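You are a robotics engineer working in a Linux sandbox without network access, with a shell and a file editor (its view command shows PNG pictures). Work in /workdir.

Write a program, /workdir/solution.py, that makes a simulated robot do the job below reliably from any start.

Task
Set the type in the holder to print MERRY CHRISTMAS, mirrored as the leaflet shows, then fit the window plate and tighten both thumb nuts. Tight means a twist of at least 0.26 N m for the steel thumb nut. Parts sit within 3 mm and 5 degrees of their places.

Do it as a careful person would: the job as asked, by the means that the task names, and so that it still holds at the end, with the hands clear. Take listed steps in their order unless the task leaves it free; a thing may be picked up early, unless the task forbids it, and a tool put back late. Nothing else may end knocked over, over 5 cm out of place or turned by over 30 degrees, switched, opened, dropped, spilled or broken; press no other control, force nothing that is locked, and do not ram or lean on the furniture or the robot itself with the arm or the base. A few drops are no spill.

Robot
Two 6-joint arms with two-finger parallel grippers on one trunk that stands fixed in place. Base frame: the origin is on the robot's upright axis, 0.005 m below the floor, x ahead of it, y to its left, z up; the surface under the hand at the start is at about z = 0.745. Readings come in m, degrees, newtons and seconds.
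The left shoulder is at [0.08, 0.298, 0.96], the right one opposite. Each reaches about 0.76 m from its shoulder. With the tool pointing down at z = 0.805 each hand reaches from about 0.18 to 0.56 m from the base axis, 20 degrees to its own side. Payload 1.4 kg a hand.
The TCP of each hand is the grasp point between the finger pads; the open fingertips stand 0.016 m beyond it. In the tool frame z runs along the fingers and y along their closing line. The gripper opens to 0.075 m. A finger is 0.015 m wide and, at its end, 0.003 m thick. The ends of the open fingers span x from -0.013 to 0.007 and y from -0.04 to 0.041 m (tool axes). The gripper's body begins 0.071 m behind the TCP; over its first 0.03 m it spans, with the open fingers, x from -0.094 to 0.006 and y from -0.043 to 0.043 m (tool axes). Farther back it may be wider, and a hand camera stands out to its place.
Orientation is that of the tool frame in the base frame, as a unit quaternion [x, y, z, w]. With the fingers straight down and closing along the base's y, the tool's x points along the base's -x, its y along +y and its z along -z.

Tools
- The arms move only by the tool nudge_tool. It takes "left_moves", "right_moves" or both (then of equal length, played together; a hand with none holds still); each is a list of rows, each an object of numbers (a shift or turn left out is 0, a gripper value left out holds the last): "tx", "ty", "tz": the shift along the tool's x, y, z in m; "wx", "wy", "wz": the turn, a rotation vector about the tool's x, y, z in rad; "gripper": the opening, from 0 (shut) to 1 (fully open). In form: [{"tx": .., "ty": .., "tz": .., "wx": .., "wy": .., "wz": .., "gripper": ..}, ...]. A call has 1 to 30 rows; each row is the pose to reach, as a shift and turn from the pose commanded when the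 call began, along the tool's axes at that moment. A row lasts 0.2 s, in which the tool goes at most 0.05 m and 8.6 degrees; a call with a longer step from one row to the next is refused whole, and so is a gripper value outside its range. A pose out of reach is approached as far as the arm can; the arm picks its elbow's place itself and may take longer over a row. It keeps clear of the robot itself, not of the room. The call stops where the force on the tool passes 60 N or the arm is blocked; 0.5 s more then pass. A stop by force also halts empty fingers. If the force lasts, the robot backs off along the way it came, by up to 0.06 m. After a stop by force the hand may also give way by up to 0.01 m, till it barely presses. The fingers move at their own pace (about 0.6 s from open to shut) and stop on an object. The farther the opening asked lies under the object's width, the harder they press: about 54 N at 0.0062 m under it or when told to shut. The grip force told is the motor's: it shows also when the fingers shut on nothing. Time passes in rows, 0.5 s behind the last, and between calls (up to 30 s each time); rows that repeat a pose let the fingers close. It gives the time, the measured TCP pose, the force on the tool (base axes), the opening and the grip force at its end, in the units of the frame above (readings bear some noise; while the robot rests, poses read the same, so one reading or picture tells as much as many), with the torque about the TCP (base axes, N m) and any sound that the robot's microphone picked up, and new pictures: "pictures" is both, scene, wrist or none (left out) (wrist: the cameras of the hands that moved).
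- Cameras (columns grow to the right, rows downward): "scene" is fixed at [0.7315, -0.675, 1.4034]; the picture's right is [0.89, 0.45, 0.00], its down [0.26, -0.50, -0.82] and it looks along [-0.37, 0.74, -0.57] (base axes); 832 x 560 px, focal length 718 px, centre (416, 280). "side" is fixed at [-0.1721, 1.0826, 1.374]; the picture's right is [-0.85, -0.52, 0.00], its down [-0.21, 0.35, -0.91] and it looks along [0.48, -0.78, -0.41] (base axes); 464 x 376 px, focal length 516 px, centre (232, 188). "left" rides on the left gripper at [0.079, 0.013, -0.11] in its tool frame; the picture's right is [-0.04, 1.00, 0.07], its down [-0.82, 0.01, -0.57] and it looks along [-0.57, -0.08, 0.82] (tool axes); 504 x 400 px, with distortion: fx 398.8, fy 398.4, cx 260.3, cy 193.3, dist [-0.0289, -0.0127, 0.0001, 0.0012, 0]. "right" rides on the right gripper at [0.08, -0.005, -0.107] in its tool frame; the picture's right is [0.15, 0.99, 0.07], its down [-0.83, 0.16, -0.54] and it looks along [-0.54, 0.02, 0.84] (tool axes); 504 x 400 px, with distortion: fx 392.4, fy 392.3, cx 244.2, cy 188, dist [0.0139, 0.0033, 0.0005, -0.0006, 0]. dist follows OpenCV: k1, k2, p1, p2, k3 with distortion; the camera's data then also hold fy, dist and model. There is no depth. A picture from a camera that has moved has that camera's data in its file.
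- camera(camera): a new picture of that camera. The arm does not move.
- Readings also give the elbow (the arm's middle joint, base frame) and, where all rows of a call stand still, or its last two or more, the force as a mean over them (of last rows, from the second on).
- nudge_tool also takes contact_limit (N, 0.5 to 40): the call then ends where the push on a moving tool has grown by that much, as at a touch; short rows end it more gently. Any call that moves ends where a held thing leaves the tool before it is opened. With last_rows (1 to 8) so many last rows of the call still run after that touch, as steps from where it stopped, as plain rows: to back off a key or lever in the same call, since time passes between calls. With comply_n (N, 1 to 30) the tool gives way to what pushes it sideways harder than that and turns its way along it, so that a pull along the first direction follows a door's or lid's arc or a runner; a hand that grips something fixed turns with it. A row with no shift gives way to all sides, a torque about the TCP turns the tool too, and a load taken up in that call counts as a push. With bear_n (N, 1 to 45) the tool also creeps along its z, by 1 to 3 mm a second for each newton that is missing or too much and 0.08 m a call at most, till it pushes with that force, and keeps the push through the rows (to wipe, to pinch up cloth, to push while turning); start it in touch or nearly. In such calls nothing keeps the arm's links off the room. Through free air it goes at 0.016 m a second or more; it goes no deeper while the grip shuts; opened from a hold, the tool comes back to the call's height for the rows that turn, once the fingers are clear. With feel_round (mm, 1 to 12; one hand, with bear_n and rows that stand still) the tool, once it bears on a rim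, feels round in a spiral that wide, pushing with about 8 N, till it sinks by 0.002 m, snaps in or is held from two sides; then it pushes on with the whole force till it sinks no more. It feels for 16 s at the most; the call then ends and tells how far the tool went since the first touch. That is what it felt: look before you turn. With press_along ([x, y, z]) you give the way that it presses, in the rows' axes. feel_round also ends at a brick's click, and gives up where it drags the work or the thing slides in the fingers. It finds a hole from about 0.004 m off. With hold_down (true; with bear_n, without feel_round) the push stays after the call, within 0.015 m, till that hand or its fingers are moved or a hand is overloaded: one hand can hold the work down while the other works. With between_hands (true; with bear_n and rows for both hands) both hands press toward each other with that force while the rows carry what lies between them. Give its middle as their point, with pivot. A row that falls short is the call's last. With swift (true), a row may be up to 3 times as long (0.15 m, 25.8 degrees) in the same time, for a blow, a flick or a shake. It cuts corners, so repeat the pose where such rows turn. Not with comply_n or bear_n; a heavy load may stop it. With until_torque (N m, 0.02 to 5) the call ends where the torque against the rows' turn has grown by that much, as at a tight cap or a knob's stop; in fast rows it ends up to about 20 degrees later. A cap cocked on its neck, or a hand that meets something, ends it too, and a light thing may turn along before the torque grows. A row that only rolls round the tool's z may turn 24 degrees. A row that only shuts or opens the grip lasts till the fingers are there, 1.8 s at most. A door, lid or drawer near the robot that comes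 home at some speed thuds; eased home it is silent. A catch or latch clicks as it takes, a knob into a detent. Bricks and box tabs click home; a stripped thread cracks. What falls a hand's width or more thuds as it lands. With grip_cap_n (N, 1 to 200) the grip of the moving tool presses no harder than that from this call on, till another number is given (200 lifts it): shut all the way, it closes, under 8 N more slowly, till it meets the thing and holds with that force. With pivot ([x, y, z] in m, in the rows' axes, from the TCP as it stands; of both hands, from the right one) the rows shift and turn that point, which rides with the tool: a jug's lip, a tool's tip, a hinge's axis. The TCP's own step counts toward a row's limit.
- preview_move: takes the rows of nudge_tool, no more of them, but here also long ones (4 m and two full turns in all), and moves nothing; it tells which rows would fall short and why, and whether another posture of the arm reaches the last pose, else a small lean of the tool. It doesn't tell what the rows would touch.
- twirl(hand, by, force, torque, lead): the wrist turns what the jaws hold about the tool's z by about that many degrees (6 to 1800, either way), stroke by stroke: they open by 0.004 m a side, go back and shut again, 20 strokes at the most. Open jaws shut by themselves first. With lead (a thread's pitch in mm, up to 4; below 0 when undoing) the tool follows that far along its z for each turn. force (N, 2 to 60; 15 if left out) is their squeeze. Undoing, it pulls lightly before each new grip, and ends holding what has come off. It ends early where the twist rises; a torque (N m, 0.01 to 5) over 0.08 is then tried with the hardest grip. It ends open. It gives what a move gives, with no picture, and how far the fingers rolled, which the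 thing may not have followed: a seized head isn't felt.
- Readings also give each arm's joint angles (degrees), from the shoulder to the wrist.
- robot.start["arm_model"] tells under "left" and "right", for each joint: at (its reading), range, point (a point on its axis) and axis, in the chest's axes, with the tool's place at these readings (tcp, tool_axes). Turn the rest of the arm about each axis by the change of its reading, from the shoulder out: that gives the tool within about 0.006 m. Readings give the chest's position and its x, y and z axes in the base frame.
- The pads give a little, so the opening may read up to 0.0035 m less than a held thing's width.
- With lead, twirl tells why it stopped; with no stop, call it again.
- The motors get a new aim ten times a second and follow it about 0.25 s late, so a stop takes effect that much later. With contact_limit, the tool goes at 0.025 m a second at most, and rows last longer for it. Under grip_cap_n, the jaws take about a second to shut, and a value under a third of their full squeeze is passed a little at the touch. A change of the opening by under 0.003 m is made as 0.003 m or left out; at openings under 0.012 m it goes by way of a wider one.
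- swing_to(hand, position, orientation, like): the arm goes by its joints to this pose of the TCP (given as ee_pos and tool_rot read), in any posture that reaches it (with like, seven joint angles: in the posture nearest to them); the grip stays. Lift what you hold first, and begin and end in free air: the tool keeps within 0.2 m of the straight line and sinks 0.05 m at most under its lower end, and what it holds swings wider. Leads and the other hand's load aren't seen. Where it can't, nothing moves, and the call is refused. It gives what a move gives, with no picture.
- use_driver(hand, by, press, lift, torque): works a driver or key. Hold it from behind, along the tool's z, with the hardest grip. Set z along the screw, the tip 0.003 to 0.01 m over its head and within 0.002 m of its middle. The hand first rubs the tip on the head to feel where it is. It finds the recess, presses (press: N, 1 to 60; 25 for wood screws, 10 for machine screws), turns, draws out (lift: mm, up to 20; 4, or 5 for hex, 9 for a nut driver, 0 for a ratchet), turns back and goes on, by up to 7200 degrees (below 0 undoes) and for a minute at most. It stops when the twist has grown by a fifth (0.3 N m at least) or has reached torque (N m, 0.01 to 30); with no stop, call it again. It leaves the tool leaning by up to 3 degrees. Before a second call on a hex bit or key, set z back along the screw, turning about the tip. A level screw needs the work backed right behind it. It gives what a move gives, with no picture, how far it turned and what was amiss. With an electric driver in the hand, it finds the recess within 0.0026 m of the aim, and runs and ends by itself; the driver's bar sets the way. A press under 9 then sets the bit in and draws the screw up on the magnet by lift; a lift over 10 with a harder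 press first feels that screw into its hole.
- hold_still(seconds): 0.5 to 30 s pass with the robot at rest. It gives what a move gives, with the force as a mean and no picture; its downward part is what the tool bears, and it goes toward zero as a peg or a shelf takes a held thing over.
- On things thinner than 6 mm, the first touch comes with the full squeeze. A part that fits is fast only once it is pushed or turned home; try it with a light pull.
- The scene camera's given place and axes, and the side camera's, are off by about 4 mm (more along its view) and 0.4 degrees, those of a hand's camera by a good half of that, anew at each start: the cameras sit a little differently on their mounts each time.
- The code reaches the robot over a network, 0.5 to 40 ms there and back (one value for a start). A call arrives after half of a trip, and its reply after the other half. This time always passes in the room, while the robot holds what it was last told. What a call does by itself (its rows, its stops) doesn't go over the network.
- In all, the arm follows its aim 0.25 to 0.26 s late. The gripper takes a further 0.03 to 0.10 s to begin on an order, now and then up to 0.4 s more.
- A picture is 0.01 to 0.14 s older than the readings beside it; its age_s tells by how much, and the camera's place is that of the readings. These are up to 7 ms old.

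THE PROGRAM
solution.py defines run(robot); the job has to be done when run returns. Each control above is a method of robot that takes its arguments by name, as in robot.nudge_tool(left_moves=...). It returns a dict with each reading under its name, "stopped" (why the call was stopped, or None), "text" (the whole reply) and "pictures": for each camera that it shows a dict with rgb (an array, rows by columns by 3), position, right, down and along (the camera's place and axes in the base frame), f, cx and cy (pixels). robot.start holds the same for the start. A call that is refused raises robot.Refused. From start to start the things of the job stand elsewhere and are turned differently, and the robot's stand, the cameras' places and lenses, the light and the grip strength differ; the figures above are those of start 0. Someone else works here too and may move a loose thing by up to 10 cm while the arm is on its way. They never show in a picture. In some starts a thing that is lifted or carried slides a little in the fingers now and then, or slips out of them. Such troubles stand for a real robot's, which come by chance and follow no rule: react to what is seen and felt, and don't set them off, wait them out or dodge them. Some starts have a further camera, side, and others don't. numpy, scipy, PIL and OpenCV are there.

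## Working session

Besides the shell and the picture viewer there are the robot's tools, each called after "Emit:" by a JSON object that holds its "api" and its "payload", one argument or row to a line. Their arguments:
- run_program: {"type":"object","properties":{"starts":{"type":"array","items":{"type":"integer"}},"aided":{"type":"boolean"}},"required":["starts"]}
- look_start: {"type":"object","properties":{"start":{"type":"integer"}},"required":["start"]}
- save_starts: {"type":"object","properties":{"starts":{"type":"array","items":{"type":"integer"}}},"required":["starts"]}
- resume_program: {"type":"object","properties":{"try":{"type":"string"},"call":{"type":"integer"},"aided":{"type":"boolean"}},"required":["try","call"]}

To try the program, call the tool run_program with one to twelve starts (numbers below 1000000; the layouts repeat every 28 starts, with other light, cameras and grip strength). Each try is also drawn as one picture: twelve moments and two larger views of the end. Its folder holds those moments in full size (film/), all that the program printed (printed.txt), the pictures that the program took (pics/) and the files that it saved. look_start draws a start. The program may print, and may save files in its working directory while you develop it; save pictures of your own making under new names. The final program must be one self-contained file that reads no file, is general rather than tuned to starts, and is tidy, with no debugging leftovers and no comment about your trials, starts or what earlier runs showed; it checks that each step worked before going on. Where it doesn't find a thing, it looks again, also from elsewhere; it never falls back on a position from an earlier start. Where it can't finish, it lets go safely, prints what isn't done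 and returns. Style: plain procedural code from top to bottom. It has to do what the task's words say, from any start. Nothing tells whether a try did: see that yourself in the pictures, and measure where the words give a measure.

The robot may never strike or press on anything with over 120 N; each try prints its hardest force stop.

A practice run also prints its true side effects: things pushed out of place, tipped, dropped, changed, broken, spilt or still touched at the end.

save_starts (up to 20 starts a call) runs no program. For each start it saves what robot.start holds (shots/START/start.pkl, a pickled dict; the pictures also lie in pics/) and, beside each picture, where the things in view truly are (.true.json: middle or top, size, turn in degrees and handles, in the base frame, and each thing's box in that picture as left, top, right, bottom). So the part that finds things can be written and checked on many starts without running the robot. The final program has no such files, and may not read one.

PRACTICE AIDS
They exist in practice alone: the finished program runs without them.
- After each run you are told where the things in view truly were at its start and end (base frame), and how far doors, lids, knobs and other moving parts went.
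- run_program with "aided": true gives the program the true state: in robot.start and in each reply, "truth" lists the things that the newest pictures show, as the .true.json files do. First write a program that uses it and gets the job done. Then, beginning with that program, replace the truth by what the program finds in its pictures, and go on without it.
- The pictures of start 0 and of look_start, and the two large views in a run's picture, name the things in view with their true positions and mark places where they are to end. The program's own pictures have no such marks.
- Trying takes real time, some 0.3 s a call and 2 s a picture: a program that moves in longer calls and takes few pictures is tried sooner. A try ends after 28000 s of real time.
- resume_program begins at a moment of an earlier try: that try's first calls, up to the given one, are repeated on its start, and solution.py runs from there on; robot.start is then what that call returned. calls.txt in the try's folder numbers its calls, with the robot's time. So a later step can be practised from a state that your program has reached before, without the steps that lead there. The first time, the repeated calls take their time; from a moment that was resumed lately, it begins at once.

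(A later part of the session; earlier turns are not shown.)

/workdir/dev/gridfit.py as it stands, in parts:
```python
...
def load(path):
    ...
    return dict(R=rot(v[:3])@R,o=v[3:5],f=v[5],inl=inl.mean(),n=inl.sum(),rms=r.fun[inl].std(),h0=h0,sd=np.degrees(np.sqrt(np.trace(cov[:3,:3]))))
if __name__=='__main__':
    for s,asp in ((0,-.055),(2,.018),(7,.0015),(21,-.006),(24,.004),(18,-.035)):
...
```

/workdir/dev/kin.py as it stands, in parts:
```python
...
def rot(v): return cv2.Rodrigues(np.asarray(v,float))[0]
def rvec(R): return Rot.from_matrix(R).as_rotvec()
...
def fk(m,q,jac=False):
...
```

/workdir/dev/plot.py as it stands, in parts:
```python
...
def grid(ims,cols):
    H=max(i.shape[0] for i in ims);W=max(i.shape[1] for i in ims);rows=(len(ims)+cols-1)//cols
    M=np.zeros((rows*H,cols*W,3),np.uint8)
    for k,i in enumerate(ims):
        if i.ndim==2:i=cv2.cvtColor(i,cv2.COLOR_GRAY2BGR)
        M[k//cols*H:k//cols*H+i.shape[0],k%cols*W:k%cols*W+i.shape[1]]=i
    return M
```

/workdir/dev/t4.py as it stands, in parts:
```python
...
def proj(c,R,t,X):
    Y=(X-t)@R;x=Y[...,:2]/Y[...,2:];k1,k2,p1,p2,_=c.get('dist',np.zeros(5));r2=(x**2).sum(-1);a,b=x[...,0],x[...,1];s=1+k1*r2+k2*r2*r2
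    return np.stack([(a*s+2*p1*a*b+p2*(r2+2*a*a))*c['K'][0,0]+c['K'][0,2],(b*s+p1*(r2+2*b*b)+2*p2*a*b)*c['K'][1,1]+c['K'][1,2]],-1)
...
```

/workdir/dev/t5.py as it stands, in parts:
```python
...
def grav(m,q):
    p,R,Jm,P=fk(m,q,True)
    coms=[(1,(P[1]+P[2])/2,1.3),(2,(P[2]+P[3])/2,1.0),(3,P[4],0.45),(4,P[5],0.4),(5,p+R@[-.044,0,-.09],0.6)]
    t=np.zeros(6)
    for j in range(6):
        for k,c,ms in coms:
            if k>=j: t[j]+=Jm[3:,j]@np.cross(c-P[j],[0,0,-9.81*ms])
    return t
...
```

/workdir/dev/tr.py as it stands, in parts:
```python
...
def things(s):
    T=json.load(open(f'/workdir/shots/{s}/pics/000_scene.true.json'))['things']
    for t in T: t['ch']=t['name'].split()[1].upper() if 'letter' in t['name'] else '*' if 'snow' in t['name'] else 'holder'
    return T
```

```bash
cd /workdir; export OMP_NUM_THREADS=1 OPENBLAS_NUM_THREADS=1; cat > dev/t7.py <<'EOF'
from t5 import *
from t4 import proj
for s,asp in ((0,-.055),(2,.018),(7,.0015),(21,-.006),(24,.004),(18,-.035)):
    if str(s) not in sys.argv[1:]: continue
    M,log=load(f'runs/007_start{s}/log.pkl');G=pickle.load(open(f'dev/G{s}.pkl','rb'));zm=things(s)[0]['foot_top_z'][0]
    tops=np.array([[*t['centre'][:2],t['foot_top_z'][1]] for t in things(s)[1:] if t['tilt']<3])
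    good=[i for i,g in enumerate(G) if g and g['sd']<.2 and g['inl']>.8]
    yaw=np.median([rvec(G[i]['R']@log[i]['pictures'][log[i]['h']]['R'].T)[2] for i in good]);Rz=rot([0,0,-yaw])
    out={}
    for i in good:
        l=log[i];g=G[i];c=l['pictures'][l['h']];im=np.log(c['rgb'].astype(np.float32)+10)
        bh=cv2.morphologyEx(im,cv2.MORPH_CLOSE,np.ones((9,9)))
        pk=cv2.GaussianBlur(((bh[...,0]-bh[...,1]>.2)&(bh[...,1]-bh[...,2]<.2))*np.clip(bh[...,0]-im[...,0]-.4,0,.6),(0,0),7)
        dd=np.mgrid[-50:51,-50:51].reshape(2,-1).T*.001
        t=np.r_[c['position'][:2],zm+g['f']*.0189]
        X=tops[None]-np.c_[dd,0*dd[:,0]][:,None]
        Y=(X-t)@(Rz@g['R']);uv=proj(c,Rz@g['R'],t,X).astype(np.float32);uv[np.abs(Y[...,:2]).max(-1)>.9*Y[...,2]]=-9
        sc=cv2.remap(pk.astype(np.float32),uv[...,0],uv[...,1],1);k=sc.sum(1).argmax()
        if (sc[k]>.05).sum()>=2: g['xy']=t[:2]+dd[k]
    for h in('left','right'):
        m=M[h];D=[];idx=[]
        for i in good:
            l=log[i];g=G[i]
            if l['h']!=h: continue
            q=np.radians(l[h+'_joint angles'])[J];c=l['pictures'][h];p,R,Jm,P=fk(m,q,True)
            D.append((q,c,g,R.T@c['R'],R.T@(c['position']-p),grav(m,q),np.tanh((l['qc']-q)/0.005)));idx.append(i)
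        def pose(v,d,mode,tcp=0):
            q,c,g,Rc,pc,tg,sg=d
            dq=v[:6]*1;dq[0]=0
            if 'c' in mode: dq=dq+v[18:24]*tg/[1,8,5,1,1,1]
            if 'b' in mode: dq=dq+v[24:30]*sg
            p,R=fk(m,q+dq)
            Rb=rot([*(v[16:18]*('t' in mode)),v[6]])
            return Rb@(p+R@(pc*(1-tcp)+v[10:13])-[.5,0,zm])+v[30:33],Rb@R@rot(v[7:10])@Rc
        v=np.zeros(33)
        for mode in ('cbt','cbtx','cbx'):
            def res(v):
                o=[];pit=0.019*(1+v[13])
                for d in D:
                    p,R=pose(v,d,mode);g=d[2]
                    e=(Rz.T@p)[:2]/pit*[1,1+asp]+v[14:16]-g['o']
                    o.append(np.r_[rvec(R@(Rz@g['R']).T)/.002,(e-e.round())*pit/.0006*('x' in mode),(p[2]-g['f']*pit)/.0006,(p[:2]+[.5,0]-g['xy'])/.004 if 'xy' in g else [0,0]])
                return np.r_[np.concatenate(o),v/np.r_[.02,.04,.04,.05,.05,.05,1,[.004]*3,[.02]*3,[1]*3,[.03]*17]]
            if mode=='cbtx':
                z=np.mean([np.exp(2j*np.pi*(d[2]['o']-(Rz.T@pose(v,d,mode)[0])[:2]/(0.019*(1+v[13]))*[1,1+asp])) for d in D],0);v[14:16]=np.angle(z)/2/np.pi
            r=least_squares(res,v,max_nfev=8,x_scale='jac',loss='soft_l1',f_scale=1.5);v=r.x
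            e=r.fun[:8*len(D)].reshape(-1,8)
            if 'x' in mode: print(s,h,'%-4s'%mode,'rms %.2f'%np.degrees(e[:,:3].std()*.002),e[:,3:6].std(0)*.6,*(('pitch %.2f'%(19*(1+v[13])),np.degrees(v[1:6]),'cam',np.degrees(v[7:10]),1000*v[10:13],'c',np.degrees(v[19:23]),'b',np.degrees(v[24:30]),'t',np.degrees(v[[16,17,6]]),1000*v[30:33]) if 't' in mode else ()))
            if mode=='cbtx':
                for i,d,ee in zip(idx,D,e): out[i]=(pose(v,d,mode)[0]-Rz@ee[3:6]*.0006+[.5,0,zm],Rz@d[2]['R'])
    pickle.dump(out,open(f'dev/P{s}.pkl','wb'))
EOF
(python3 dev/t7.py 0 2 7 > v/o1 & python3 dev/t7.py 21 24 18 > v/o2; wait); cat v/o1 v/o2 | sed 's/  */ /g'
```

```text
0 left cbtx rms 0.10 [0.6 0.44 0.54] pitch 18.60 [ 1.02 0.49 -2.66 0.92 -1.13] cam [0.12 0.03 0.01] [2.99 1.23 1.76] c [ 0.42 -0.28 0.69 1.16] b [-0.22 -0.07 0. -0.02 -0.09 -0.11] t [-0.31 -1.69 0.62] [-5.36 -2.62 16.71]
0 left cbx rms 0.22 [0.64 0.45 1.03]
0 right cbtx rms 0.09 [1.05 0.54 0.53] pitch 18.85 [-0.92 -1.2 5.97 1.89 -2.38] cam [ 0. -0.17 -0.02] [ 2.26 -0.38 0.85] c [ 1.02 -0.75 1.55 0.76] b [-0.17 -0.1 0.08 0.07 -0.12 -0.07] t [ 0.19 -0.6 1.27] [12.39 6.19 -4.65]
0 right cbx rms 0.10 [1.05 0.54 0.64]
2 left cbtx rms 0.08 [0.44 0.37 0.35] pitch 19.30 [ 0.44 0.04 -0.03 -0.23 2.08] cam [ 0.22 -0.13 -0.01] [ 3.01 -0.92 0.8 ] c [ 0.24 -0.41 0.65 0.78] b [-0.19 -0.11 -0.02 -0.01 -0.1 -0.07] t [-0.07 -0.63 -1.58] [-1.4 -0.77 4.49]
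2 left cbx rms 0.12 [0.44 0.33 0.59]
2 right cbtx rms 0.11 [1.53 0.5 0.67] pitch 19.11 [-0.78 0.82 -5.08 -2.53 5.68] cam [-0.37 -0.14 -0.34] [ 2.34 1.05 -1.49] c [1.1 0.19 0.48 0.58] b [-0.23 -0.03 -0.07 -0.09 -0.12 -0.05] t [-0.57 -0.92 -2.37] [ -7.44 -13.89 5.96]
2 right cbx rms 0.17 [1.67 0.52 1.21]
7 left cbtx rms 0.07 [0.65 0.48 0.32] pitch 18.56 [-0.3 0.04 2.81 -1.07 1.41] cam [ 0.22 -0.3 -0.01] [ 0.64 -0.7 0.96] c [ 0.68 -0.27 0.69 0.87] b [-0.21 -0.12 -0.01 -0.04 -0.1 -0.07] t [-0.09 -0.73 0.3 ] [15.69 6.43 1.84]
7 left cbx rms 0.11 [0.64 0.49 0.45]
7 right cbtx rms 0.05 [0.27 0.26 0.21] pitch 18.53 [ 0.38 -0.17 -1.6 -1.08 1.31] cam [-0.03 0.22 0.01] [-1.3 1.57 3.67] c [0.45 0.23 0.42 0.75] b [-0.21 -0.09 -0.04 -0.06 -0.12 -0.09] t [-0.01 -1.18 -0.47] [-0.01 -2.33 7.83]
7 right cbx rms 0.14 [0.36 0.34 0.75]
21 left cbtx rms 0.07 [0.72 0.29 0.4 ] pitch 19.04 [-0.32 -0.29 3.17 -1.77 0.79] cam [ 0.13 -0.14 -0. ] [3.35 0.72 0.8 ] c [ 0.62 -0.1 0.56 0.94] b [-0.21 -0.08 0.05 -0.02 -0.11 -0.05] t [ 0.13 -0.65 -0.21] [15.11 6.95 -1.11]
21 left cbx rms 0.12 [0.7 0.38 0.7 ]
21 right cbtx rms 0.06 [0.22 0.29 0.31] pitch 18.97 [ 0.12 0.7 -0.78 1.39 -0.15] cam [ 0.08 -0.13 -0. ] [ 0.87 2.77 -1.09] c [ 0.46 -0.3 0.41 0.68] b [-0.22 -0.08 -0.05 -0.09 -0.11 -0.09] t [ 0.06 -0.98 -0.3 ] [2.49 4.36 5.99]
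21 right cbx rms 0.11 [0.23 0.31 0.52]
24 left cbtx rms 0.08 [4.14 3.36 0.71] pitch 19.29 [ 0.24 0.84 2.16 -0.82 -3.43] cam [-0.04 -0.16 -0.02] [ 3.55 6.27 -11.7 ] c [0.05 0.63 0.58 0.75] b [-0.24 -0.11 -0.05 -0.01 -0.11 -0.08] t [ 0.16 -0.85 0.5 ] [ 2.97 1.41 -1.93]
24 left cbx rms 0.14 [4.15 3.35 1.01]
24 right cbtx rms 0.07 [1.46 0.35 0.76] pitch 19.28 [ 0.06 0.09 -4.24 0.34 -0.01] cam [-0. 0.12 0. ] [ 0.5 2.55 -1.15] c [0.35 0.05 0.46 0.62] b [-0.2 -0.02 -0.01 -0.03 -0.11 -0.08] t [-0.05 -0.55 0.45] [-14.95 1.25 7.55]
24 right cbx rms 0.08 [1.45 0.37 0.78]
18 left cbtx rms 0.10 [1.12 0.71 0.33] pitch 18.94 [-0.46 0.42 -3.34 1.16 1.44] cam [-0.05 0.06 -0.01] [ 1.85 -1.16 -0.75] c [ 0.48 -0.23 0.55 0.54] b [-0.14 -0.06 -0.07 -0.04 -0.1 -0.08] t [-0.05 -0.3 -1.16] [-14.81 -1.29 4.93]
18 left cbx rms 0.10 [1.13 0.71 0.36]
18 right cbtx rms 0.06 [0.25 0.24 0.32] pitch 18.85 [ 0.37 0.36 -0.43 -0.23 2.2 ] cam [0.2 0.04 0.01] [ 2.5 1.57 -1.81] c [ 0.35 -0.41 0.48 0.86] b [-0.21 -0.06 -0.05 -0.07 -0.09 -0.06] t [-0.08 -0.95 -0.99] [ 4. -2.77 6.47]
18 right cbx rms 0.12 [0.33 0.33 0.78]
```

```bash
cd /workdir
cat > dev/t8.py <<'EOF'
from gridfit import *
from t4 import proj
def ortho(c,t,R,o,yaw,size,res):
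    W,H=int(size[0]/res),int(size[1]/res)
    u,v=np.meshgrid((np.arange(W)-W/2)*res,-(np.arange(H)-H/2)*res)
    X=np.stack([u,v,0*u],-1)@rot([0,0,yaw]).T+o
    Y=(X-t)@R;uv=proj(c,R,t,X).astype(np.float32);uv[np.abs(Y[...,:2]).max(-1)>.9*Y[...,2]]=-9
    return cv2.remap(c['rgb'],uv[...,0],uv[...,1],cv2.INTER_CUBIC),uv
if __name__=='__main__':
    s=21
    M,log=load(f'runs/007_start{s}/log.pkl');P=pickle.load(open(f'dev/P{s}.pkl','rb'));H=things(s)[0]
    L=[]
    for i,(t,R) in P.items():
        c=log[i]['pictures'][log[i]['h']]
        im,uv=ortho(c,t,R,[*H['centre'][:2],H['foot_top_z'][0]+.021],np.radians(H['yaw']),(.3,.11),.0003)
        L.append((((uv[...,1]>0)&(uv[...,1]<220)&(uv[...,0]>0)&(uv[...,0]<504)).mean(),i,im))
    L.sort(key=lambda x:-x[0]);A=[l[2] for l in L[:4]]
    L=[]
    for i,(t,R) in P.items():
        c=log[i]['pictures'][log[i]['h']]
        im,uv=ortho(c,t,R,[H['centre'][0]+.13,H['centre'][1],H['foot_top_z'][0]+.009],np.radians(-90),(.3,.11),.0003)
        L.append((((uv[...,1]>0)&(uv[...,1]<220)&(uv[...,0]>0)&(uv[...,0]<504)).mean(),i,im))
    L.sort(key=lambda x:-x[0]);A+=[l[2] for l in L[:4]]
    cv2.imwrite('v/a.jpg',cv2.convertScaleAbs(grid(A,2)[...,::-1],alpha=1.4))
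    C=[]
    for b in things(s)[1:]:
        V=[]
        for i,(t,R) in P.items():
            c=log[i]['pictures'][log[i]['h']];uv=proj(c,R,t,np.array(b['centre']));d=((b['centre']-t)@R)[2]
            if d>0 and 40<uv[0]<464 and 40<uv[1]<200:
                r=int(c['f']*.028/d);V.append((d,cv2.resize(cv2.getRectSubPix(c['rgb'],(2*r,2*r),tuple(uv))[::-1,::-1],(200,200),interpolation=cv2.INTER_CUBIC)))
        V.sort(key=lambda x:x[0])
        for d,im in V[:3]:
            im=cv2.convertScaleAbs(im,alpha=1.4);cv2.putText(im,'%s %d'%(b['ch'],b['tilt']),(3,14),0,.5,(255,255,0));C.append(im[...,::-1])
    cv2.imwrite('v/b.jpg',grid(C,9))
EOF
python3 dev/t8.py
```

```text
(no output)
```

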